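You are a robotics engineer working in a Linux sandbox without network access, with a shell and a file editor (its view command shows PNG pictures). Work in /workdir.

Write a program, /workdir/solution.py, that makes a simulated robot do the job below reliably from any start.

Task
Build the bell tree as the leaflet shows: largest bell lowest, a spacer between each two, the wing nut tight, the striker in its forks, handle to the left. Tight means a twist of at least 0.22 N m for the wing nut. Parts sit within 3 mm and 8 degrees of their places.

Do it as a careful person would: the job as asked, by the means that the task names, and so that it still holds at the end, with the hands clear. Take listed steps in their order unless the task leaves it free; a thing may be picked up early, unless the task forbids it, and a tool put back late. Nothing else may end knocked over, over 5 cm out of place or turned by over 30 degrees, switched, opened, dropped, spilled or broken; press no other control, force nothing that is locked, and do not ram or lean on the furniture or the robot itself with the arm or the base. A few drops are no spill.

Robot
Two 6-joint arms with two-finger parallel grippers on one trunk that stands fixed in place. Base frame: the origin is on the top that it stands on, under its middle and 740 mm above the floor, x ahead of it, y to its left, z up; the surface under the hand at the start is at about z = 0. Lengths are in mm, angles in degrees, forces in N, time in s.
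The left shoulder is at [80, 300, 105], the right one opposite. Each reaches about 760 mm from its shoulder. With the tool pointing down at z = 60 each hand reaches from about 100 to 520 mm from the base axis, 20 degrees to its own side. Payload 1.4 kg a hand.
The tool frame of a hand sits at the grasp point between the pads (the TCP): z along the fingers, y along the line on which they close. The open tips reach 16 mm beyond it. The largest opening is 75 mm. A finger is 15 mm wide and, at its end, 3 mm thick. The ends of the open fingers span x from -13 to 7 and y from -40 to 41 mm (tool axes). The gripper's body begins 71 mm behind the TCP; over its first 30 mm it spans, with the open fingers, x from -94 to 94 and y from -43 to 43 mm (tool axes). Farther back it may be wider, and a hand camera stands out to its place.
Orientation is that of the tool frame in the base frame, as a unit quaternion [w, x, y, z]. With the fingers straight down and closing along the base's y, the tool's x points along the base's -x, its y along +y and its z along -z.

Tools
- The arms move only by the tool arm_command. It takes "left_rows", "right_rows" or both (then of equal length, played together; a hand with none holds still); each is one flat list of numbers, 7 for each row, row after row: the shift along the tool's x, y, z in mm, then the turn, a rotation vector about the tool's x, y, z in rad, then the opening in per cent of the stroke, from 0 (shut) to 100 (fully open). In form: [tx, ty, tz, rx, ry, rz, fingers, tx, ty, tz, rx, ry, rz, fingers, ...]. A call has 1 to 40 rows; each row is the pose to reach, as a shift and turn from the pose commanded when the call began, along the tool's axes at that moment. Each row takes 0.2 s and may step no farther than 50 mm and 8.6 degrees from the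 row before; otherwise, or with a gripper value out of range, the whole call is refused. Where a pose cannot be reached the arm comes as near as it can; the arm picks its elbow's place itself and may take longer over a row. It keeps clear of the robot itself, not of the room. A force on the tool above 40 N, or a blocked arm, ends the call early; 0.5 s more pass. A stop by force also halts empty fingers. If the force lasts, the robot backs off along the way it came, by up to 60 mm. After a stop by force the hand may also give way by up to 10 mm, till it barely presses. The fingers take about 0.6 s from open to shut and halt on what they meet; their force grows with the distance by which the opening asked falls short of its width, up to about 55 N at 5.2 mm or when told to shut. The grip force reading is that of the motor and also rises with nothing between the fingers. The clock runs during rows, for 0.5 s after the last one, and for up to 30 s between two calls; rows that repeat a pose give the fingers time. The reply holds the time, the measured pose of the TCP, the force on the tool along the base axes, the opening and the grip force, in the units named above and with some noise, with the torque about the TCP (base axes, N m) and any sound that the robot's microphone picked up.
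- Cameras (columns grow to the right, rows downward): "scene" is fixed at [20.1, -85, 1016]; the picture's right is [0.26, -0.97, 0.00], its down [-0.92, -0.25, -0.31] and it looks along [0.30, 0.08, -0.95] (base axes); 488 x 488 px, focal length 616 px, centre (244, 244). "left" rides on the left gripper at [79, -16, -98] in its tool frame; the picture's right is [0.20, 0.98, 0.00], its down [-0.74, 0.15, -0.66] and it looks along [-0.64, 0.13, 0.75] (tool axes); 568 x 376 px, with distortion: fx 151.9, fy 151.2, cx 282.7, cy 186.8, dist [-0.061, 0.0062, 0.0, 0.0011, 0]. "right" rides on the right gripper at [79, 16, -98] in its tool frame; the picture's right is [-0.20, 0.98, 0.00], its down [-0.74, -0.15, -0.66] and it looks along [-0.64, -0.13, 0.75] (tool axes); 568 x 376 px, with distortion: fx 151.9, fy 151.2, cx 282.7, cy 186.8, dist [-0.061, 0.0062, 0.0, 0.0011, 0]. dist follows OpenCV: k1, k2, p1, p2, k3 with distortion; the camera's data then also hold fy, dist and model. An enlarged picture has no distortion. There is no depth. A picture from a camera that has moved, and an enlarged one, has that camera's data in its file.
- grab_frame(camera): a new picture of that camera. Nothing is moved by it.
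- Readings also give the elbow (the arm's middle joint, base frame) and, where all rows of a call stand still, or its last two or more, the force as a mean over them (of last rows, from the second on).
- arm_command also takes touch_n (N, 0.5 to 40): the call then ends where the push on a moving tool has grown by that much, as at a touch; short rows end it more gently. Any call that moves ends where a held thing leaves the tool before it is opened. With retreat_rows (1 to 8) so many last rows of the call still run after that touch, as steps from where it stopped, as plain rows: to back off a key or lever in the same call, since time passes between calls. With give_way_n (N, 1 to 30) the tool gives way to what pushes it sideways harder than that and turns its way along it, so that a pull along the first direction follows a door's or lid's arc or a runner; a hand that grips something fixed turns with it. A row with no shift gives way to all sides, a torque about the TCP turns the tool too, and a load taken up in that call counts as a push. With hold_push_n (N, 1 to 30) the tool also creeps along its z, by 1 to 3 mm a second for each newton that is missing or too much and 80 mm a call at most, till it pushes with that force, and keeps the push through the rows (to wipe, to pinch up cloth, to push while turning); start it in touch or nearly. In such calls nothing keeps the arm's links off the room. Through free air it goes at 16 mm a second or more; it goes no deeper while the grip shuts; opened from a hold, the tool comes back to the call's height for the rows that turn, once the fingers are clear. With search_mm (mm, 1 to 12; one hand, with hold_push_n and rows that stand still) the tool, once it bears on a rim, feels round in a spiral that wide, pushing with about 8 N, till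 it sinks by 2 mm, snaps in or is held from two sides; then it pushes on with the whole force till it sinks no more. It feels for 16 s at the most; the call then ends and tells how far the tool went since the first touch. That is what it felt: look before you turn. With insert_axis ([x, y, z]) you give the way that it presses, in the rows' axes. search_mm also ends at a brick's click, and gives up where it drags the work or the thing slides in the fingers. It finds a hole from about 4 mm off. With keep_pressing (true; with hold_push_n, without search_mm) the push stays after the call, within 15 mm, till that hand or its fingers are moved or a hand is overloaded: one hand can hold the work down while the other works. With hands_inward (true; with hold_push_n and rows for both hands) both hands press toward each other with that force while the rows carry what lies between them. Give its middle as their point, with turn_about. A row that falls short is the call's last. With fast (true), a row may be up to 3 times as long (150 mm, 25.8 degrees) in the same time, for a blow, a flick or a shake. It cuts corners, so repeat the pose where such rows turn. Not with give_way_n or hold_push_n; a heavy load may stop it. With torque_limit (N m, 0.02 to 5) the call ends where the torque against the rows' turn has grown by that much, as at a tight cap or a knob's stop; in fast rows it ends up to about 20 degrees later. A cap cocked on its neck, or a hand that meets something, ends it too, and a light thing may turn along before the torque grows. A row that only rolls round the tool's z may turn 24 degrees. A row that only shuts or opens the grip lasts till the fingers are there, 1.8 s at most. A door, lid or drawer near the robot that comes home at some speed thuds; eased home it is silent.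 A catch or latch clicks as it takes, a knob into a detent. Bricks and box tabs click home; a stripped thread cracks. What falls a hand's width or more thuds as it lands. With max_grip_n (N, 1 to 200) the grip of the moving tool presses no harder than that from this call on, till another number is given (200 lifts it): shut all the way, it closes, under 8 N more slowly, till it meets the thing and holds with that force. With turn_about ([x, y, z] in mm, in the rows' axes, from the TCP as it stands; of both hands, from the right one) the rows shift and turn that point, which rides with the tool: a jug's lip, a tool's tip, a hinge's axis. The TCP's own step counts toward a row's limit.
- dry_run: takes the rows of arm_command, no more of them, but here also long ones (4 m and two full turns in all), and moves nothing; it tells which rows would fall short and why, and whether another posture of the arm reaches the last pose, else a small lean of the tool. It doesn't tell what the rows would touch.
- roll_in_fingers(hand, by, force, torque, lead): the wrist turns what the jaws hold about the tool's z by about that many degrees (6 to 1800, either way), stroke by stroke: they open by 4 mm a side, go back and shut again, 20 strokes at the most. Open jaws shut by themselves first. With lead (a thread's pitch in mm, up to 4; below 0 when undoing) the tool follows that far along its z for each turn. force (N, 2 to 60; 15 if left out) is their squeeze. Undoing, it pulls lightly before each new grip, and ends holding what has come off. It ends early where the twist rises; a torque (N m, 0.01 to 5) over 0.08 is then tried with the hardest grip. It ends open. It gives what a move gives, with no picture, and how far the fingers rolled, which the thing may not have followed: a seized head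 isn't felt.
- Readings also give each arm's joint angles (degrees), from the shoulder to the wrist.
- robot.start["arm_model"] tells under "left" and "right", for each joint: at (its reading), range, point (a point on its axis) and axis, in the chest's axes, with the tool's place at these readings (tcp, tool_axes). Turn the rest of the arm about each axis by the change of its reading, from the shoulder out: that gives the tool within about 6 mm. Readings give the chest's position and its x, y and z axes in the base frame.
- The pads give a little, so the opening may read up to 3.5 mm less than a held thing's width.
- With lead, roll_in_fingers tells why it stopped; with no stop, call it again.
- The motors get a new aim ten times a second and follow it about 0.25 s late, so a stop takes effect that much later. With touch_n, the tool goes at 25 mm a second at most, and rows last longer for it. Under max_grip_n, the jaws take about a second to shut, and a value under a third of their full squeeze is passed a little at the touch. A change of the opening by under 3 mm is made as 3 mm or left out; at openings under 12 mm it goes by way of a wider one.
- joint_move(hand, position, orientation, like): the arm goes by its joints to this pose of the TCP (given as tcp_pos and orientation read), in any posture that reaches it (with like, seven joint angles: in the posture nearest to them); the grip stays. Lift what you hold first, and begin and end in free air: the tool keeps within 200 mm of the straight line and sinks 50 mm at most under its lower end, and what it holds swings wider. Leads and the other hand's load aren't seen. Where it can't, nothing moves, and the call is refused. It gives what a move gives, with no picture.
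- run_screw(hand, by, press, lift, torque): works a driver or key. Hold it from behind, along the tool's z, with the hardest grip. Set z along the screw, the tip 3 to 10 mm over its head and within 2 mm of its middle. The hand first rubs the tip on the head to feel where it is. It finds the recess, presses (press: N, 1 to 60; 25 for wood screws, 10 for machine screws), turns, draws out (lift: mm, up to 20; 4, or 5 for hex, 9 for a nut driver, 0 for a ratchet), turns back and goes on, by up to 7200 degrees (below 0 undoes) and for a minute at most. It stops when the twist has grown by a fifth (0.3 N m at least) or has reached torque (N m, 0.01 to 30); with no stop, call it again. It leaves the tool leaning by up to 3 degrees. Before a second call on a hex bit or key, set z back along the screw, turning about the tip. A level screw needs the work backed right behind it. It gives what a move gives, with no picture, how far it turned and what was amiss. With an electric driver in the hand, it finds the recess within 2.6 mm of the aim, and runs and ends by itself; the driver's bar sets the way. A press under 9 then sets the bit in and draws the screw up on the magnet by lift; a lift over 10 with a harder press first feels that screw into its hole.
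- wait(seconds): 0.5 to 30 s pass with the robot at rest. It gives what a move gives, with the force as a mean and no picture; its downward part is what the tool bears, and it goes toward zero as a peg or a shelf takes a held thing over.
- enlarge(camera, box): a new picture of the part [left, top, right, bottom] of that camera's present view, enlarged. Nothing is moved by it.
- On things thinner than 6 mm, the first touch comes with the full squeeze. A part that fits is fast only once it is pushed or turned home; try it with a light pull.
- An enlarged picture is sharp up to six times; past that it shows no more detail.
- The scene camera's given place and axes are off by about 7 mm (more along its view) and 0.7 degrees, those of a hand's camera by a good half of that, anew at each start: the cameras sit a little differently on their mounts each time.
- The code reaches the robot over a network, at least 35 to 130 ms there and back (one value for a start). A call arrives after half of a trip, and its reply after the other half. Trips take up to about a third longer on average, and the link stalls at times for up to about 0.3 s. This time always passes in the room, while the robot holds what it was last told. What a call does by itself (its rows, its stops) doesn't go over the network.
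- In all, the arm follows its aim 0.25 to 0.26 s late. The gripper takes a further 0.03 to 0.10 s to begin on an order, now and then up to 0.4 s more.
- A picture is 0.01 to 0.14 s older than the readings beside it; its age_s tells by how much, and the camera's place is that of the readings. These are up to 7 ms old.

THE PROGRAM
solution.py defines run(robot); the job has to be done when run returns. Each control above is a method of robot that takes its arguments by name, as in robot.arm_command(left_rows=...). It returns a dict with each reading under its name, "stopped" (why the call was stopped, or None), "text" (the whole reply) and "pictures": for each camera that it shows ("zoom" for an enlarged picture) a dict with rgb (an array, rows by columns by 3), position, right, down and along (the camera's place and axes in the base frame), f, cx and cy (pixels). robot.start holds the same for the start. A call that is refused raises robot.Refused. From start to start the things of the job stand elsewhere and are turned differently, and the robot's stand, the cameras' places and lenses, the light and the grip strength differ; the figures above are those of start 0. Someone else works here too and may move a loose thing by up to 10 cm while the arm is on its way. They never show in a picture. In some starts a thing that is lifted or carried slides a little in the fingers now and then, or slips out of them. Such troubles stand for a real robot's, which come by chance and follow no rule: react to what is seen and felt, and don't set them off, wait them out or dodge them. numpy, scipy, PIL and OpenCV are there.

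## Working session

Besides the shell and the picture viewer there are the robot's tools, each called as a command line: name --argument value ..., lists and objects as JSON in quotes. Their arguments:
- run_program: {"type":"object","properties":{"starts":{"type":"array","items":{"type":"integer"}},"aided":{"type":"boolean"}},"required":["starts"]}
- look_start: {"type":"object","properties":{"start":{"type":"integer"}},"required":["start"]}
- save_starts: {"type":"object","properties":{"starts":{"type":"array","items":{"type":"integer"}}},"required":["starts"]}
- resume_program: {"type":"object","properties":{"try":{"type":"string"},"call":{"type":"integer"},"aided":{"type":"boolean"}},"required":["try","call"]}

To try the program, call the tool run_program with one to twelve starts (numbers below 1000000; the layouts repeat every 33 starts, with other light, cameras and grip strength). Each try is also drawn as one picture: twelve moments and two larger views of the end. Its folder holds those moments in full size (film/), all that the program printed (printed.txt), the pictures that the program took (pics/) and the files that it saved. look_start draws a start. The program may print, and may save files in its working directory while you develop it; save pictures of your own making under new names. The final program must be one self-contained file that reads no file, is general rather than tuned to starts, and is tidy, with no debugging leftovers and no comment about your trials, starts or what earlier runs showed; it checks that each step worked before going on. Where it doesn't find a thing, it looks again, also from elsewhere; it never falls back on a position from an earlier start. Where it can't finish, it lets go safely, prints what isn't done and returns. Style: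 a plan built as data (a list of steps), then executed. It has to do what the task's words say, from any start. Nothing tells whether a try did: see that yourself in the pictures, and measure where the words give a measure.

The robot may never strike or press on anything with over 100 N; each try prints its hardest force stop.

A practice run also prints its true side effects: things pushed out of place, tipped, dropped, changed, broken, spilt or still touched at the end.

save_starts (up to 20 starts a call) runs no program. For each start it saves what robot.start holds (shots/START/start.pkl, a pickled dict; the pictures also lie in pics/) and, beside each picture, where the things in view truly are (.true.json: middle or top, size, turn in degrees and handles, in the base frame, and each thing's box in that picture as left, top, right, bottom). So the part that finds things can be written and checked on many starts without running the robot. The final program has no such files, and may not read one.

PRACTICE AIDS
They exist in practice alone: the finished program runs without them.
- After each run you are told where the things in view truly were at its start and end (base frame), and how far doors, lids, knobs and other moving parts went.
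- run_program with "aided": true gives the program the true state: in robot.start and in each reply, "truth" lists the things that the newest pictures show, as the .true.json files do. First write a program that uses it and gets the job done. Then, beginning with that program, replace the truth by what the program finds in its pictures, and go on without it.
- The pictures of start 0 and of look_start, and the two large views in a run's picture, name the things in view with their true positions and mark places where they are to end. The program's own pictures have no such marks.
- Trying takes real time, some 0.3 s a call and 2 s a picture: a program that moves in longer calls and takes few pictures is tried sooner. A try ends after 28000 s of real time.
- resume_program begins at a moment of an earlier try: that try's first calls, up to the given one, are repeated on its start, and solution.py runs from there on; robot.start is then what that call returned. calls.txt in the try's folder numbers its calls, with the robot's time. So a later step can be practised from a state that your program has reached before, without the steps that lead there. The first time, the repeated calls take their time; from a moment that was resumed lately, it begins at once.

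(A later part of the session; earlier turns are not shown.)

```bash
cd /workdir && cat src/i_bench.py
```

```text
# ---------------------------------------------------------------- the bench: what is where, and the way there

KIT = [('bell', width) for width in BELL_WIDTHS] + [('spacer', 0)] * 5 + [('nut', 0), ('striker', 0)]
ROD_TIP = ROD + Z * ROD_TOP
STAND_MARKS = np.vstack([block((-85, 85), (-68, 68), [7]), block([0], [ROD[1]], (60, 120, ROD_TOP))])


def adjust(sightings):
    """Fit the arms' errors to their sightings (arm, readings, pose from the tool) of the stand.

    Gives the errors by arm, the stand's pose and the worst misfit.
    """
    arms, mark = list(dict.fromkeys(arm for arm, _, _ in sightings)), ROD + Z * 120
    homes = {arm: Pose([380, 290 * SIDE[arm.hand], 80], DOWN) for arm in arms}

    def unpack(x):
        return dict(zip(arms, np.split(x[3:], len(arms)))), Pose([*x[:2], 0], rot_z(x[2]))

    def misses(x):
        (errors, stand), out = unpack(x), []
        for arm, q, seen in sightings:
            found = true_pose(arm.hand, q, errors[arm]) @ seen
            out += [(found(mark) - stand(mark)) / 1.2, turn_of(found.R @ stand.R.T) / 0.3]
        for arm, home in homes.items():
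            at_home = true_pose(arm.hand, joints_for(arm.hand, home), errors[arm])
            out += [errors[arm] / ERROR_SIZES, (at_home.p - home.p) / 4]
        return np.concatenate(out)

    arm, q, seen = sightings[-1]
    last = arm.place(q) @ seen
    result = least_squares(misses, np.concatenate([last.p[:2], [last.yaw], *(arm.errors for arm in arms)]))
    return *unpack(result.x), np.abs(result.fun[:6 * len(sightings)]).max()


class Bench:
    def __init__(self, robot):
        self.robot = robot
        self.arms = [Arm(robot, hand) for hand in SIDE]
        self.posts = [p for arm in self.arms for p in (arm.pose.p, arm_base(arm.hand))]
        self.table = np.zeros((0, 3))
        self.leaflet, self.stand, self.parts, self.fitted = None, None, [], []
        self.random = np.random.RandomState(0)

    def other(self, arm):
        return next(other for other in self.arms if other is not arm)

    def solids(self, but=None, rod=True):
        solids = self.stand.solids(rod) if self.stand else [solid(Pose(), (400, 0), (900, 900), (0, ROD_TOP))]
        solids += leaflet_solids(self.leaflet) if self.leaflet else []
        return solids + [body for part in self.parts + self.fitted
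                         if part is not but and part not in self.stand.stack for body in part.solids()]

    def fence(self):
        """The outline of the table that was seen, and of a margin round the robot and the things of the job."""
        margin = (np.array(self.posts)[:, None] + lathe([(120, 0)], 16)).reshape(-1, 3)
        return cv2.convexHull(np.float32(np.vstack([margin, self.table]))[:, :2].copy())[:, 0]

    def space(self, arm, opening=None, but=None, load=(), other=None, rod=True):
        opening = max(arm.opening, arm.asked_opening) if opening is None else opening
        return Space(arm, other or self.other(arm), self.solids(but, rod), self.fence(), opening, load)

    @contextlib.contextmanager
    def supposing(self, part, pose):
        before, part.pose = part.pose, pose
        yield
        part.pose = before

    def travel(self, arm, pose, within=None):
        goal = arm.solve(pose)
        load = carried(arm.held, arm.part.balls()) if arm.part else ()
        space, route = self.space(arm, load=load), None
        for margin in (22, 18, 14, 10) if joint_room(goal) > 0 else ():
            route = route or space.route(goal, margin, self.random)
        if route is None:
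            raise Trouble(f'the {arm.hand} arm finds no clear way')
        if not arm.follow([q for q in route[:-1] for _ in range(2)] + route[-1:], hold=2):
            raise Trouble(f'the {arm.hand} arm was stopped on its way')
        if within:
            arm.settle(pose, within)

    def park(self, arm):
        if not is_parked(arm):
            self.travel(arm, parking(arm))

    def look(self, arm, points, margin=1.15):
        view = arm.look(points, margin)
        return hide_robot(view, self.arms, view.depth(points).max())

    def overview(self, arm):
        return hide_robot(arm.picture(), self.arms)

    def clarity(self, arm, sees, pose, points):
        """How well the camera would show some points from a pose of the hand, from 0 to 1."""
        eye = pose(arm.mount.p)
        distance = np.linalg.norm(points - eye, axis=1)
        clear = sees(pose.inverse()(points)) & (eye[2] - points[:, 2] > 0.45 * distance * (points[:, 2] < 40))
        if self.leaflet:
            line = points[:, None] + (eye - points[:, None]) * np.array([0.1, 0.25, 0.45, 0.7])[:, None]
            clear &= gaps_to(np.array(leaflet_solids(self.leaflet)), line).min((1, 2)) > 0
        for part in self.stand.stack[::2]:
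            share = (part.pose.p[2] + 4 - points[:, 2:]) / (eye[2] - points[:, 2:])
            crossing = points + share * (eye - points) - part.pose.p
            clear &= (share[:, 0] < 0) | (np.linalg.norm(crossing, axis=1) > part.width / 2 + 3)
        return clear * np.clip(1.6 - distance / 400, 0, 1)

    def vantage(self, arm, points, weights=None, used=(), across=None):
        """A pose from which the camera shows the points well and that is unlike those used, and its merit.

        across is a direction along which the camera should not look.
        """
        weights = np.ones(len(points)) if weights is None else weights
        weights = weights / weights.sum()
        space, sees, best = self.space(arm, other=parked(self.other(arm))), arm.sight(arm.opening), (None, 0.0)
        for target in points[self.random.choice(len(points), 400, p=weights)]:
            heading = bearing(target - arm_base(arm.hand)) + self.random.normal(0, 45)
            back, aside, height, lean = self.random.uniform([-40, -60, 110, 0], [260, 60, 300, 45])
            pose = Pose([*target[:2], height] - rot_z(heading) @ [back, aside, 0], aim(heading, lean))
            q = arm.solve(pose)
            if joint_room(q) > 4 and space.leeway(q) > (25 if arm.calibrated else 50):
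                novelty = min([size(q - before) for before in used] + [45]) / 45
                merit = self.clarity(arm, sees, pose, points) @ weights * (0.5 + 0.5 * novelty)
                merit *= 1 if across is None else 1 - (unit(pose(arm.mount.p) - points.mean(0)) @ across) ** 2
                best = max(best, (pose, merit), key=lambda choice: choice[1])
        return best

    def view_from(self, arm, points, used, across=None):
        pose, merit = self.vantage(arm, points, used=used, across=across)
        if merit < 0.15:
            raise Trouble(f'the {arm.hand} camera gets no view of the stand')
        self.park(self.other(arm))
        self.travel(arm, pose)
        used.append(arm.q)

    def raise_hands(self):
        for arm in self.arms:
            if arm.pose.p[2] < 220:
                path = arm.line(arm.pose, arm.pose.shifted(30 * Z)) or [arm.q]
                arm.follow(path + [path[-1] - [0, 28, 0, 0, 0, 0]])
            if not arm.follow([arm.solve(parking(arm))], hold=2):
                raise Trouble(f'the {arm.hand} arm does not come up')
            arm.grip(STROKE)

    def find_leaflet(self, views):
        """Set the leaflet's pose from pictures of the hands and a new one of the scene."""
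        shape = self.robot.start['pictures']['scene']['rgb'].shape
        scene = self.robot.enlarge(camera='scene', box=[0, 0, *shape[1::-1]])['pictures']['zoom']
        self.leaflet = guess_leaflet([hide_robot(View(scene), self.arms), *views]) or self.leaflet
        self.posts += list(self.leaflet(block((-210, 210), [-20], [0]))) if self.leaflet else []

    def fit_stand(self, arm, guesses, doubt):
        """The stand as an arm's camera shows it near one of some poses, or None."""
        view = self.look(arm, np.vstack([pose(STAND_MARKS) for pose in guesses]), 1.1 + doubt / 100)
        if arm.part:
            hide_part(view, arm.load(), 4)
        best = fit_far(view, self.stand or Stand(Pose()), guesses, doubt)
        return best if min(best.support, best.evenness) > 0.66 and best.count > 60 and best.pose.tilt < 12 else None

    def sight_stand(self, arm):
        """The stand's pose as an arm sees it, where it was or anywhere in view; None if it is not seen."""
        fit = None
        for doubt in (10, 30) if arm.calibrated else (20, 60):
            fit = fit or self.stand and self.fit_stand(arm, [self.stand.pose], doubt)
        guess = None if fit else guess_stand(self.overview(arm))
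        if guess:
            fit = self.fit_stand(arm, [guess @ Pose(R=rot_z(yaw)) for yaw in (-4, 4, 176, 184)], 20)
        if not fit:
            return None
        self.stand = self.stand or Stand(Pose())
        self.posts += list(fit.pose(STAND_MARKS[:4]))
        return self.stand.note(fit.pose)

    def find_stand(self):
        self.find_leaflet([self.overview(arm) for arm in self.arms])
        for inward, arm in itertools.product((30, 0, 55, -12), self.arms):
            pose = parking(arm).turned(rot_z(-inward * SIDE[arm.hand]), arm_base(arm.hand))
            if self.space(arm).room_at(pose) > 30:
                self.travel(arm, pose)
                if self.leaflet is None:
                    self.find_leaflet([self.overview(arm)])
                found = self.sight_stand(arm)
                if found:
                    return
                self.park(arm)
        raise Trouble('the stand is not found')

    def learn(self, sightings):
        """Take on the arms' errors and the stand's pose from those of some sightings that agree, and give these.

        One sighting that fits badly is left out; a gross misfit means that the stand was moved before the last.
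        """
        misfit = adjust(sightings)[2]
        if misfit > 15:
            sightings = sightings[-1:]
        elif misfit > 4:
            sightings = min(itertools.combinations(sightings, len(sightings) - 1), key=lambda fewer: adjust(fewer)[2])
        errors, self.stand.pose, _ = adjust(sightings)
        for arm in errors:
            arm.errors = errors[arm]
        return list(sightings)

    def calibrate(self, arm):
        """Learn where an arm's camera and fingers truly are, from its fingertips and five views of the stand."""
        sightings, used, tips = [], [], False
        while len(sightings) < 5 and len(used) < 11:
            self.view_from(arm, self.stand.pose(STAND_MARKS), used)
            tips = tips or arm.find_fingertips()
            seen = tips and self.sight_stand(arm)
            if seen:
                sightings = self.learn(sightings + [(arm, arm.q, arm.pose.inverse() @ seen)])
        arm.calibrated = len(sightings) >= 4
        return sightings * arm.calibrated

    def calibrate_arms(self):
        sightings, places = [], []
        for arm in sorted(self.arms, key=lambda arm: -size(arm_base(arm.hand) - self.stand.pose.p)):
            with contextlib.suppress(Trouble):
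                sightings += self.calibrate(arm)
                places += [self.stand.pose] * arm.calibrated
        if not places:
            raise Trouble('neither camera shows the stand well enough')
        if len(places) == 2 and pose_gap(*places) < 22 and adjust(sightings)[2] < 6:
            self.learn(sightings)

    def workers(self):
        return [arm for arm in self.arms if arm.calibrated]

    def inspect(self, arm, guesses, doubt):
        """Which of some guessed parts an arm's camera shows, up to doubt mm from its place, or None."""
        first = guesses[0]
        around = block(*[(-doubt, doubt)] * 2, [0])
        view = self.look(arm, (np.vstack([part.pose(part.points[::9]) for part in guesses])[:, None] + around).reshape(-1, 3))
        distance = size(first.pose(first.middle) - view.pose.p)
        for part in self.parts + self.fitted:
            if size(part.pose.p - first.pose.p) > 25 and size(part.pose(part.middle) - view.pose.p) < distance:
                view.hide(part.pose(part.points))
        return recognise(view, guesses, doubt)

    def sight_held(self, arm):
        """Set a held part's pose in the hand by a picture; tells whether the picture shows it."""
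        view = self.look(arm, arm.load().world(), 1.3)
        view.pose = arm.mount
        fit = refit_closely(view, arm.part.at(arm.held), (2.5, 0.5, 2.5, 1.5, 5, 1.5), arm.grasp.point)
        if fit.support > 0.6:
            arm.held = fit.pose
        return fit.support > 0.6

    def sight_near(self, arm, points):
        """The stand's pose as an arm sees it from near by, with a close look at some points of it; or None."""
        pose = self.stand.pose
        views = [self.look(arm, pose(STAND_MARKS), 1.2), self.look(arm, pose(points), 1.4)]
        for view in views if arm.part else []:
            hide_part(view, arm.load(), 3)
        fit = fit_near(views, self.stand)
        return self.stand.note(fit.pose) if fit.support >= 0.62 and fit.count >= 50 else None

    def sight_fitted(self, arm, part, places, slack, support=0.55):
        """The pose at which an arm sees a part that should be near one of some places in the stand's frame; or None."""
        points = np.vstack([place(part.points) for place in places])
        stand = self.sight_near(arm, points) or self.sight_stand(arm)
        if stand is None:
            return None
        view = self.look(arm, stand(points), 1.3)
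        view.pose = stand.inverse() @ view.pose
        if part.kind == 'striker' and view.pose.p[1] > FORK_Y:
            for piece in self.stand.shape():
                if piece.layer > 1:
                    view.hide(piece.points)
        plain = copy.copy(part)
        plain.shape = [Piece(piece.points, 'any' if part.kind == 'bell' else piece.edge) for piece in part.shape if piece.layer == 0]
        fit, place = max(((refit(view, plain.at(place), slack, part.middle), place) for place in places),
                         key=lambda pair: pair[0].support)
        near = size(fit.pose(part.middle) - place(part.middle)) < 1.5 * max(slack[:3]) + 0.5
        return stand @ fit.pose if fit.support > support and fit.count > 20 and near else None

    def missing(self):
        kit = list(KIT)
        for part in self.parts + self.fitted:
            if (part.kind, part.width) in kit:
                kit.remove((part.kind, part.width))
        return kit

    def scan(self, arm):
        """Add to the known parts the missing ones that an arm's camera shows."""
        view = self.overview(arm)
        self.table = np.vstack([self.table, table_points(view)])
        for piece in self.stand.shape():
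            view.hide(self.stand.pose(piece.points), 3)
        if self.leaflet:
            view.hide(self.leaflet(LEAFLET_CORNERS), 1)
        for kind in ('bell', 'striker', 'spacer', 'nut'):
            for part in self.parts + self.fitted:
                view.hide(part.pose(part.points), 3)
            for guesses in guess_parts(view, kind)[:8 if kind != 'nut' else 4] if kind in dict(self.missing()) else []:
                part = self.inspect(arm, guesses, 12) if kind in dict(self.missing()) else None
                if part and all(size(part.pose(part.middle) - known.pose(known.middle)) > 17 for known in self.parts):
                    self.parts = [known for known in self.parts if kind == 'spacer' or str(known) != str(part)] + [part]
                    self.posts += [part.pose(end) for end in (part.points.min(0), part.points.max(0))]
        return view

    def survey(self, near=None, enough=None):
        """Look about from one place after another till no part is missing, beginning near a point."""
        enough = enough or (lambda: not self.missing())
        cells = block(np.arange(80, 800, 40), np.arange(-620, 540, 40), [0])
        cells = cells[np.min([np.linalg.norm(cells - arm_base(hand), axis=1) for hand in SIDE], 0) < 760]
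        if self.leaflet:
            local = self.leaflet.inverse()(cells)
            cells = cells[local[:, 1] < np.where(np.abs(local[:, 0]) < 220, 0, 130)]
        distance = np.linalg.norm(cells - (self.stand.pose.p if near is None else near), axis=1)
        weights = np.exp(-(distance / (380 if near is None else 120)) ** 2) + 0.01
        views, used = [], {arm: [] for arm in self.arms}
        while not enough() and len(views) < 14:
            arm, (pose, merit) = max(((arm, self.vantage(arm, cells, weights, used[arm])) for arm in self.workers()),
                                     key=lambda choice: choice[1][1])
            if pose is None:
                break
            self.park(self.other(arm))
            self.travel(arm, pose)
            used[arm].append(arm.q)
            views.append(self.scan(arm))
            weights = weights * (1 - 0.92 * self.clarity(arm, arm.sight(arm.opening), arm.pose, cells))
        return views

    def find_parts(self):
        self.find_leaflet(self.survey())


def parking(arm):
    return Pose(arm_base(arm.hand) + [210, 0, 165], aim(0, 30))


def is_parked(arm):
    return pose_gap(arm.pose, parking(arm)) < 40


def parked(arm):
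    """The arm as it will stand when it is out of the way."""
    ghost = copy.copy(arm)
    ghost.q = arm.solve(parking(arm))
    return ghost


def fit_far(view, stand, guesses, doubt):
    """Fit the stand by its plate first, and once more by all but its plate, whose shadow may mislead."""
    def fit(pieces, pose, reaches):
        return fit_outline([view], pieces, pose, [doubt] * 3 + [min(doubt / 6, 5)] * 3, anchor=20 * Z, reaches=reaches)

    shape, fits = stand.shape(), []
    for guess in guesses:
        pose = slide_outline(view, shape[:1], guess, doubt * view.f / max(view.depth(guess.p), 100))
        pose = fit([piece for piece in shape if piece.layer < 3], pose, (12, 8, 6, 4, 3)).pose
        fits.append(fit(shape, pose, (6, 4, 3, 2, 2)))
        fits.append(fit(shape, fit(shape[1:], fits[-1].pose, (8, 5, 3)).pose, (3, 2, 2)))
    return max(fits, key=lambda fit: fit.evenness * fit.count)


def fit_near(views, stand):
    pose, shape = stand.pose, stand.shape()
    slack, anchor = (6, 6, 6, 0.7, 0.7, 2), ROD + 90 * Z
    start = slide_outline(views[0], shape, pose, 12 * views[0].f / size(pose(anchor) - views[0].pose.p))
    rough = fit_outline(views[:1], shape, Pose(start(anchor) - pose.R @ anchor, pose.R), slack, pose, anchor, (9, 6, 4, 3))
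    return fit_outline(views, shape, rough.pose, slack, pose, anchor, (8, 5, 3, 2, 2))


def hide_part(view, part, margin=2):
    for piece in part.shape:
        view.hide(part.pose(piece.points), margin)


def coarse_copy(view, part):
    span = size(np.ptp(view.project(part.world()), axis=0))
    return view.shrunk(max(span / (110 if part.kind in ('nut', 'spacer') else 250), 1))


def refit(view, part, slack, anchor):
    """Fit a part that is known to be near its pose."""
    rough = fit_outline([coarse_copy(view, part)], part.shape, part.pose, slack, anchor=anchor, reaches=(12, 8, 5, 3, 2.5))
    return fit_outline([view], part.shape, rough.pose, slack, part.pose, anchor, reaches=(5, 3, 2, 2))


def refit_closely(view, part, slack, anchor):
    """Refit a part that the hand is at.

    The nut mirrors many false edges: its fit is begun at several turns and distances, and is half believed in distance.
    """
    def best(poses):
        return max((refit(view, part.at(pose), slack, anchor) for pose in poses), key=lambda fit: fit.support)

    if part.kind != 'nut':
        return refit(view, part, slack, anchor)
    ray = unit(part.pose(anchor) - view.pose.p)
    turned = best(part.pose @ Pose(R=rot_z(yaw)) for yaw in (0, 7, -7, 14, -14))
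    fit = best(turned.pose.shifted(farther * ray) for farther in (0, 3, -3))
    fit.pose = fit.pose.shifted(ray * (ray @ (part.pose(anchor) - fit.pose(anchor))) / 2)
    return fit


def fit_resting(view, coarse, part, doubt):
    """Fit a part that rests on the table up to doubt mm from its place, first in a coarser copy of the view."""
    middle, eye = part.pose(part.middle), view.pose.p
    outer = [piece for piece in part.shape if piece.layer == 0]
    start, reaches = part.pose, (4, 3, 2)
    if doubt:
        slid = slide_outline(coarse, outer, part.pose, doubt * coarse.f / view.depth(middle))(part.middle)
        start = part.pose.shifted(eye + (slid - eye) * (middle - eye)[2] / min((slid - eye)[2], -1.0) - middle)
        reaches = (14, 9, 6, 4, 2.5)
    rough = fit_outline([coarse], part.shape, start, resting_slack(part), anchor=part.middle, reaches=reaches)
    return fit_outline([view], part.shape, rough.pose, resting_slack(part), start, part.middle, reaches=(5, 3, 2, 2))


def resting_slack(part):
    tilt = 0.7 if part.upright else 3.0
    return 8, 8, 4, tilt, tilt, 0.01 if part.upright and part.kind in ('bell', 'spacer') else 15.0


def recognise(view, guesses, doubt):
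    """The guessed part whose outline a picture shows best, at its fitted pose; None if it shows none."""
    first, known = guesses[0], len(guesses) == 1
    coarse = coarse_copy(view, first)
    if known:
        guesses = [first.at(first.pose.shifted(height * Z)) for height in (0, 6, -6)]
    nuts = guess_nut(view, first.pose(first.middle), doubt + 6) if first.kind == 'nut' else []
    best, best_merit = None, 0.0
    for part in nuts + guesses:
        fit = fit_resting(view, coarse, part, 0 if part in nuts else doubt)
        whole = view.within(view.project(fit.pose(part.points))).mean()
        pieces = [fit.shares.get(piece, 0) for piece in part.shape if piece.layer == 0][:1 if part.kind == 'bell' else 3]
        lifted = abs(fit.pose(part.middle)[2] - part.pose(part.middle)[2])
        if known and part.kind == 'striker':
            whole, pieces, lifted = min(whole / 0.4, 1), sorted(pieces)[1:], lifted / 2
        merit = (fit.support + np.mean(pieces)) / 2 * min(fit.count / 25, 1) * whole - lifted / 80
        if merit > best_merit:
            best, best_merit = part.at(fit.pose), merit
        if merit > 0.9:
            break
    if best_merit < 0.66:
        return None
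    return best.at(best.pose @ Pose(R=rot_z(180))) if best.kind == 'nut' and best.pose.R[:, 0] @ first.pose.R[:, 0] < 0 else best
```

```bash
cd /workdir && cat src/f_plan.py src/g_things.py; cat dev/hooks.py; cat dev/snap.py; cat dev/res.sh dev/sum.sh dev/build.sh
```

```text
# ---------------------------------------------------------------- keeping clear

def solid(pose, middle, half=(0, 0), height=(0, 0), radius=0.0):
    """An upright prism over a rectangle whose corners are rounded by a radius."""
    return np.r_[pose(np.r_[middle, 0])[:2], np.mean(height), cos(pose.yaw), sin(pose.yaw), half,
                 np.ptp(height) / 2, radius]


def gaps_to(solids, points):
    """The distance of each point to each solid."""
    d = points[..., None, :] - solids[:, :3]
    c, s = solids[:, 3], solids[:, 4]
    u = np.maximum(np.abs(d[..., 0] * c + d[..., 1] * s) - solids[:, 5], 0)
    v = np.maximum(np.abs(d[..., 1] * c - d[..., 0] * s) - solids[:, 6], 0)
    side, top = np.hypot(u, v) - solids[:, 8], np.abs(d[..., 2]) - solids[:, 7]
    return np.hypot(np.maximum(side, 0), np.maximum(top, 0)) + np.minimum(np.maximum(side, top), 0)


ROBOT_SOLIDS = [solid(Pose(), (0, 0), height=(0, 1100), radius=32), solid(Pose(), (0, 0), height=(0, 60), radius=58),
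                *(solid(Pose(), arm_base(hand)[:2], height=(0, 125), radius=38) for hand in SIDE)]
# The arms' own control keeps the hands out of these wider bodies.
BERTHS = np.array([*ROBOT_SOLIDS[:2], *(solid(Pose(), arm_base(hand)[:2], height=(0, 147), radius=59) for hand in SIDE),
                   *(solid(Pose(), arm_base(hand)[:2], (0, 85), (0, 56), 52) for hand in SIDE)])
LOOSE_HEIGHT = 36.0
FINGER_BALLS = np.array([(2.5, 2, 13.5, 2.5), (-4, 2, 13.5, 2.5), (1, 3, 4, 4), (-12, 3, 4, 4), (-1, 4, -8, 6),
                         (-21, 4, -8, 6), (-5, 9, -27, 10), (-33, 9, -27, 10), (-9, 14, -54, 15), (-42, 14, -54, 15),
                         (-74, 14, -62, 15)])
BODY_BALLS = np.array([(x, y, -88, 19) for x in (-12, -44, -76) for y in (-46, -15, 15, 46)] +
                      [(x, 0, -74, 11) for x in range(-84, -10, 12)] + [(-44, 0, -122, 36), (-44, 0, -162, 38)])


def hand_balls(arm, opening):
    """Balls (x, y, z, radius) in the tool's frame that cover the gripper and its camera."""
    fingers = FINGER_BALLS + [0, opening / 2, 0, 0]
    eye = np.array([79.0, -16.0 * SIDE[arm.hand], -98.0])
    stalk = [(*(eye + ([-10, 0, -125] - eye) * share), 8) for share in (0.3, 0.5, 0.7)]
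    return np.vstack([fingers, fingers * [1, -1, 1, 1], BODY_BALLS, [(*eye, 19)], stalk])


def link_balls(arm, q):
    shoulder, elbow, wrist, middle = arm_chain(arm.hand, q + arm.errors[:6])[0]
    upper = [(*(shoulder + (elbow - shoulder) * share), 40) for share in (0, 0.2, 0.4, 0.6, 0.8, 1)]
    fore = [(*(elbow + (wrist - elbow) * share), 50) for share in (0.2, 0.4, 0.6, 0.8)]
    return np.array([*upper, *fore, (*wrist, 40), (*middle, 40)])


def carried(pose, balls):
    return np.c_[pose(balls[:, :3]), balls[:, 3]]


def ball_gap(a, b):
    return (np.linalg.norm(a[:, None, :3] - b[:, :3], axis=2) - a[:, 3:] - b[:, 3]).min()


class Space:
    """The room that an arm has, with its fingers at some opening and with what it holds.

    The hand keeps within a fence, since walls may stand at the table's edges.
    """

    def __init__(self, arm, other, solids, fence, opening, load):
        self.arm, self.solids, self.fence = arm, np.array(solids + ROBOT_SOLIDS), fence
        self.hand = np.vstack([hand_balls(arm, opening), np.reshape(load, (-1, 4))])
        self.load_count = len(load)
        self.other = np.vstack([link_balls(other, other.q), carried(other.pose, hand_balls(other, other.opening))])
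        self.other[:, 3] += 22

    def room(self, q, floor=LOOSE_HEIGHT):
        """The least gap between the arm at these readings and anything else.

        The gap to the floor is left out for the fingers and their load where that floor is the table itself.
        """
        if joint_room(q) < 0.5:
            return -99.0
        links, hand = link_balls(self.arm, q), carried(self.arm.place(q), self.hand)
        balls = np.vstack([hand, links[3:]])
        low = balls if floor else hand[2 * len(FINGER_BALLS):len(hand) - self.load_count]
        outer = np.vstack([hand, links[-2:]])
        return min((gaps_to(self.solids, balls[:, :3]) - balls[:, 3:]).min(), ball_gap(balls, self.other),
                   ball_gap(hand, links[:5]), (low[:, 2] - low[:, 3]).min() - floor,
                   (inside_by(self.fence, outer[:, :2]) - outer[:, 3]).min())

    def room_at(self, pose, spare=4.0):
        """The gap at a working pose; it counts only if the joints have some degrees to spare there."""
        q = self.arm.solve(pose)
        return self.room(q, 0) if joint_room(q) > spare else -99.0

    def berth(self, pose):
        """How far the hand at a pose is from where the arm's own control would stop it."""
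        hand = carried(pose, self.hand)
        return min((gaps_to(BERTHS, hand[:, :3]) - hand[:, 3:]).min(), ball_gap(hand, self.other) - 25)

    def leeway(self, q):
        return min(self.room(q), self.berth(self.arm.place(q)) + 12)

    def passable(self, a, b, need):
        count = int(np.ceil(joint_distance(a, b) / 20)) + 1
        shares = sorted(np.arange(1, count) / count, key=lambda share: abs(share - 0.5))
        return all(self.leeway(q) > need(q) for q in (a + (b - a) * share for share in shares))

    def route(self, goal, margin, random):
        """Joint readings that lead to a goal in the clear, by way of poses drawn at random where need be."""
        ends = [(self.arm.place(q).p, self.leeway(q)) for q in (self.arm.q, goal)]

        def need(q):
            p = self.arm.place(q).p
            return min(margin, *(room - 3 + 0.25 * size(p - end) for end, room in ends))

        nodes, blocked, clear = [self.arm.q, goal], set(), set()
        for _ in range(5):
            cost = np.array([[joint_distance(a, b) + 80 for a in nodes] for b in nodes])
            while True:
                for i, j in blocked:
                    cost[i, j] = cost[j, i] = 0
                before = dijkstra(cost, indices=0, return_predecessors=True)[1]
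                if before[1] < 0:
                    break
                path = [1]
                while path[0]:
                    path.insert(0, before[path[0]])
                for hop in sorted(set(zip(path, path[1:])) - clear):
                    if not self.passable(nodes[hop[0]], nodes[hop[1]], need):
                        blocked.add(hop)
                        break
                    clear.add(hop)
                else:
                    return [nodes[i] for i in path[1:]]
            aloft = (self.detour(nodes[0], goal, random) for _ in range(400))
            beside = (nodes[random.randint(len(nodes) if k % 2 else 2)] + random.normal(0, 12, 6) for k in range(400))
            for drawn, count in ((aloft, 20), (beside, 8)):
                nodes += list(itertools.islice((q for q in drawn if joint_room(q) > 3 and self.leeway(q) > need(q)), count))
        return None

    def detour(self, a, b, random):
        pose = self.arm.place(a + (b - a) * np.clip(random.uniform(-0.3, 1.3), 0, 1))
        outward = unit((pose.p - arm_base(self.arm.hand)) * [1, 1, 0])
        shift = Z * random.uniform(10, 220) + outward * random.uniform(-130, 70) + random.normal(0, 20, 3)
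        level = pose.towards(Pose(pose.p, aim(bearing(outward), 35)), random.uniform(0, 1))
        return self.arm.solve(level.shifted(shift))


def joint_distance(a, b):
    return size((a - b) * [8, 7, 7, 4, 3, 2])


# ---------------------------------------------------------------- the things of the job

class Part:
    """A loose part. Its frame has z along its bore; seat and top are where it bears and is borne on in the stack."""

    def __init__(self, kind, pose, width=0):
        self.kind, self.pose, self.width = kind, pose, width
        if kind == 'bell':
            self.shape, self.top = bell_shape(width), bell_height(width)
            self.seat, self.neck = self.top - BELL_BORE_LENGTH, self.top - BOSS_HEIGHT
        elif kind == 'spacer':
            self.shape, self.seat, self.neck, self.top = spacer_shape(), 0.0, 0.0, SPACER_HEIGHT
        elif kind == 'nut':
            self.shape, self.seat, self.neck, self.top = nut_shape(), 0.0, 1.0, HUB_HEIGHT
        else:
            self.shape, self.seat, self.neck, self.top = striker_shape(), 0.0, 0.0, 0.0
        self.points = np.vstack([piece.points for piece in self.shape])

    def __str__(self):
        return f'{self.width} mm bell' if self.kind == 'bell' else self.kind

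    @property
    def middle(self):
        return (self.points.min(0) + self.points.max(0)) / 2

    @property
    def upright(self):
        return self.pose.tilt < 45

    def world(self):
        return self.pose(self.points)

    def at(self, pose):
        moved = copy.copy(self)
        moved.pose = pose
        return moved

    def resting(self, spot, R):
        """The part with these axes and its middle over a spot of the table."""
        return self.at(Pose([*(spot[:2] - (R @ self.middle)[:2]), -(self.points @ R[2]).min()], R))

    def restings(self, spot, along=None):
        """The ways in which the part may lie at a spot; a striker lies along a direction, if that is known."""
        if self.kind == 'striker':
            axes = [rot_z(yaw) for yaw in (range(0, 360, 30) if along is None else (along, along + 180))]
        else:
            axes = [np.eye(3)] + [rot_z(yaw) @ rot_x(90) for yaw in range(0, 180, 30) if self.kind == 'spacer']
        return [self.resting(spot, R) for R in axes]

    def solids(self):
        if self.kind == 'bell' and self.pose.tilt < 10:
            foot, r = self.pose.p[2], self.width / 2
            rings = ((r, 0.45 * self.neck), (0.85 * r, 0.75 * self.neck), (0.6 * r, self.neck - 1), (BOSS_RADIUS, self.top))
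            return [solid(self.pose, (0, 0), height=(foot, foot + top), radius=radius) for radius, top in rings]
        world = self.world()
        middle, sides, yaw = cv2.minAreaRect(np.float32(world[:, :2]))
        return [solid(Pose([*middle, 0], rot_z(yaw)), (0, 0), np.array(sides) / 2, (world[:, 2].min(), world[:, 2].max()))]

    def balls(self):
        """Balls in its own frame that cover it."""
        if self.kind == 'bell':
            ring = lathe([(self.width / 2 - 9, 8)], 12)
            return np.vstack([np.c_[ring, np.full(len(ring), 10.0)], [(0, 0, self.top - 10, 14)]])
        if self.kind == 'striker':
            return np.array([(x, 0, 0, 9 if x < -40 or x > 75 else 5) for x in np.linspace(-81, 81, 15)])
        return np.array([(0, 0, self.top / 2, 10.5)] + [(x, 0, 15, 7) for x in (-15, 15) if self.kind == 'nut'])


class Stand:
    """The stand. Its pose is level; as it was last seen, it is tilted by the errors of the arm that saw it."""

    def __init__(self, pose):
        self.pose, self.seen, self.stack = pose, pose, []

    def note(self, seen):
        self.pose, self.seen = Pose([*seen.p[:2], 0], rot_z(seen.yaw)), seen
        return seen

    def level(self, count=None):
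        """The height on which the next part will bear, or the one after so many."""
        return SLEEVE_TOP + sum(part.top - part.seat for part in self.stack[:count])

    def place_for(self, part, count=None):
        """A part's pose in the stand's frame as the next in the stack, or after so many."""
        return Pose(ROD + Z * (self.level(count) - part.seat))

    def shape(self):
        pieces = stand_shape(self.level())
        for count, part in enumerate(self.stack):
            place = self.place_for(part, count)
            pieces += [Piece(place(piece.points), 'any', 3 + count, 0.6)
                       for piece in part.shape if piece.layer == 0]
        return pieces

    def solids(self, rod=True):
        """The stand's bodies; without the rod, only the parts that stand out from it are among them."""
        solids = [solid(self.pose, (0, 0), PLATE[:2], (0, PLATE[2])),
                  *(solid(self.pose, (x, FORK_Y), (4, 9), (0, FORK_TOP)) for x in (-FORK_X, FORK_X))]
        for count, part in enumerate(self.stack):
            part.pose = self.pose @ self.place_for(part, count)
            solids += part.solids()[:None if rod else 2] if part.kind == 'bell' else []
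        return solids + rod * [solid(self.pose, ROD[:2], height=(0, self.level()), radius=BOSS_RADIUS),
                               solid(self.pose, ROD[:2], height=(0, ROD_TOP), radius=4)]


LEAFLET_SLOPE = 0.57
LEAFLET_CORNERS = np.vstack([block((-210, 210), (0, 193), [0]), block((-210, 210), [151], [265])])


def leaflet_solids(pose):
    """The leaflet's easel as steps; its frame lies under the middle of its front edge, with y to the back."""
    fronts = np.arange(0, 265, 53) * LEAFLET_SLOPE
    return [solid(pose, (0, (front + 200) / 2), (220, (200 - front) / 2), (0, front / LEAFLET_SLOPE + 56))
            for front in fronts]
class Proxy:
    def __init__(s,r): s._r=r; s.n=0; s.t=0; s.start=r.start; s.Refused=r.Refused; s.truth={}
    def __getattr__(s,name):
        f=getattr(s._r,name)
        def g(**k):
            out=f(**k); s.n+=1; s.t=out.get('t',s.t) or s.t
            if out.get('stopped'): log('STOP',out['stopped'][:110])
            for l in out['text'].split('\n')*(name!='dry_run'):
                if any(w in l.lower() for w in ('sound','thud','crack','click','short','could not','cannot')) and not l.startswith('stopped'): log('TEXT',l[:50],l[50:130])
            if out.get('truth'): s.truth=out['truth']
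            return out
        return g
P=None; NPIC=[0]; DEPTH=[0]
LOG=open('log.txt','w',buffering=1)
def log(*a): print('%d %.0fs'%(P.n,P.t),' '*DEPTH[0]+' '.join(fmt(x) for x in a),file=LOG)
def fmt(x):
    if isinstance(x,Pose): return '<%s y%.0f t%.0f>'%(x.p,x.yaw,x.tilt)
    if isinstance(x,Part): return '%s%s'%(x,fmt(x.pose))
    if isinstance(x,Arm): return x.hand
    if isinstance(x,Fit): return 'fit%s %.2f/%d'%(fmt(x.pose),x.support,x.count)
    if isinstance(x,float): return '%.2f'%x
    if isinstance(x,(list,tuple)): return '['+' '.join(fmt(y) for y in x[:4])+('..' if len(x)>4 else '')+']'
    if isinstance(x,View): return 'view'
    return str(x)[:90]
def draw(view,pieces,pose,im=None):
    if im is None:
        im=view.rgb[:,:,::-1].copy(); im[view.hidden>0]=im[view.hidden>0]*0.8+[50,0,50]; im=im.clip(0,255).astype(np.uint8).copy()
    for piece,_,u,n in trace(view,pieces,pose):
        off,st=edge_offsets(view,piece.edge,u,n,2)
        for a,o,t in zip(u,off,st): cv2.circle(im,tuple(int(round(v)) for v in a),1,(0,255,0) if t>.03 and abs(o)<1.2 else (0,0,255),-1)
    return im
FITS=[]
_fit_outline=fit_outline
def fit_outline(views,pieces,*a,**k):
    f=_fit_outline(views,pieces,*a,**k)
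    if not hasattr(views[0],'coarse'): FITS.append((views,pieces,f))
    return f
_shrunk=View.shrunk
def shrunk(s,f):
    v=_shrunk(s,f); v.coarse=True; return v
View.shrunk=shrunk
def flush(tag):
    by={}
    for views,pieces,f in FITS:
        for v in views:
            v=getattr(v,'parent',v); key=(id(v),pieces[0].edge,len(pieces[0].points)//50)
            if key not in by or f.support*min(f.count,25)+.5*(len(pieces)-len(by[key][1]))>=by[key][2].support*min(by[key][2].count,25)-.3: by[key]=(v,pieces,f)
    ims={}
    for (i,_,_),(v,pieces,f) in by.items():
        first=i not in ims; ims[i]=draw(v,pieces,f.pose,ims.get(i)); cv2.putText(ims[i],'%.2f/%d'%(f.support,f.count),(5,370-(0 if first else 16)),0,.5,(0,0,255))
    for im in ims.values(): NPIC[0]+=1; cv2.imwrite('d%04d_%03d_%s.jpg'%(P.n,NPIC[0],tag),im)
    out=['%.2f/%d'%(f.support,f.count) for v,p,f in by.values()]; FITS.clear(); return ' '.join(out)
def watch(owner,name,enter=False,args=True):
    f=getattr(owner,name,None) if owner else globals().get(name)
    if f is None: return
    def g(*a,**k):
        t=time.process_time(); shown=[x for x in a[1 if owner else 0:] if not isinstance(x,Bench)] if args else []
        if enter: log('>',name,*shown)
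        DEPTH[0]+=1
        try: r=f(*a,**k)
        except Trouble as e: DEPTH[0]-=1; log('TROUBLE in',name,e,flush(name)); raise
        DEPTH[0]-=1; dt=time.process_time()-t
        if not enter or r is not None or FITS: log(name,*([] if enter else shown),'->',r,flush(name),'cpu %.0f'%dt if dt>2 else '')
        return r
    if owner: setattr(owner,name,g)
    else: globals()[name]=g
exec(open('/workdir/dev/watch.py').read())
_run=run
def run(robot):
    global P
    P=Proxy(robot); t=time.process_time()
    try: _run(P)
    except SystemExit: pass
    finally: log('END cpu %.0f'%(time.process_time()-t))
import sys; sys.path.insert(0,'/workdir/dev')
from why import *
import lib
class Un(pickle.Unpickler):
    def persistent_load(s,i): return None if i=='P' else getattr(lib,i)
def load(run,call):
    words,n,job=Un(open('/workdir/runs/%s/snap%04d.pkl'%(run,call),'rb')).load()
    fresh=Job(Rb(int(run.split('start')[1])%33))
    for old,new in ((job,fresh),(job.bench,fresh.bench),(job.planner,fresh.planner),*zip(job.bench.arms,fresh.bench.arms)):
        for key,v in vars(new).items(): vars(old).setdefault(key,v)
    return job
def whyq(sp,q,floor=LOOSE_HEIGHT):
    links, hand = link_balls(sp.arm, q), carried(sp.arm.place(q), sp.hand)
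    balls = np.vstack([hand, links[3:]]); outer = np.vstack([hand, links[-2:]])
    g=gaps_to(sp.solids, balls[:, :3]) - balls[:, 3:]; i,j=np.unravel_index(g.argmin(),g.shape)
    s=np.linalg.norm(hand[:,None,:3]-links[:5,:3],axis=2)-hand[:,3:]-links[:5,3]
    r=min((g.min(),'solid',(int(i),np.round(sp.solids[j,:3]))),(ball_gap(balls, sp.other),'other',None),(s.min(),'self',divmod(int(s.argmin()),5)),((balls[:, 2] - balls[:, 3]).min()-floor,'floor',None),((inside_by(sp.fence, outer[:, :2]) - outer[:, 3]).min(),'fence',None),(sp.berth(sp.arm.place(q))+12,'berth',None),key=lambda t:t[0])
    return (round(float(r[0]),1),)+r[1:]+(round(joint_room(q),1),)
#!/bin/bash
# res.sh RUN_startK CALL
printf '/workdir/runs/%s/snap%04d.pkl' $1 $2 > /workdir/dev/resume.txt; ls $(cat /workdir/dev/resume.txt)
#!/bin/bash
# sum.sh RUN: steps and troubles
for d in /workdir/runs/$1_start*; do echo "== $(basename $d)"; grep -E "STEP (find the parts|put the 96|start|turn|lay|take)|TROUBLE|STOP|TEXT|GAVE|> put_down|> sweep|> recover|wobble|END|missing \[\[" $d/log.txt | grep -v "would fall short" | cut -c1-${2:-130} | awk '{k=$0; sub(/^[0-9]+ [0-9]+s +/,"",k); sub(/ [0-9.]+\/[0-9]+.*/,"",k); if(k==p){n++}else{if(n)print "   (x" n+1 ")"; n=0; print}; p=k}' | grep -v "> recover"; done
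#!/bin/bash
# build.sh [final]: concatenate the sources into solution.py
cd /workdir
python3 - "$1" <<'P'
import glob,sys,re
s='\n\n\n'.join(open(f).read().strip('\n') for f in sorted(glob.glob('src/*.py')))+'\n'
if sys.argv[1]!='final':
    s=s.replace('= Job(robot)','= new_job(robot)')
    s+='\n\n# ==== development hooks\nimport sys, time, pickle, os\nnp.set_printoptions(precision=1, suppress=True, linewidth=200)\n'+open('dev/hooks.py').read().replace("exec(open('/workdir/dev/watch.py').read())",open('dev/watch.py').read())
if sys.argv[1]=='x': s+=open('dev/extra.py').read()
open('solution.py','w').write(s); compile(s,'solution.py','exec'); print(s.count('\n'),'lines')
P
```

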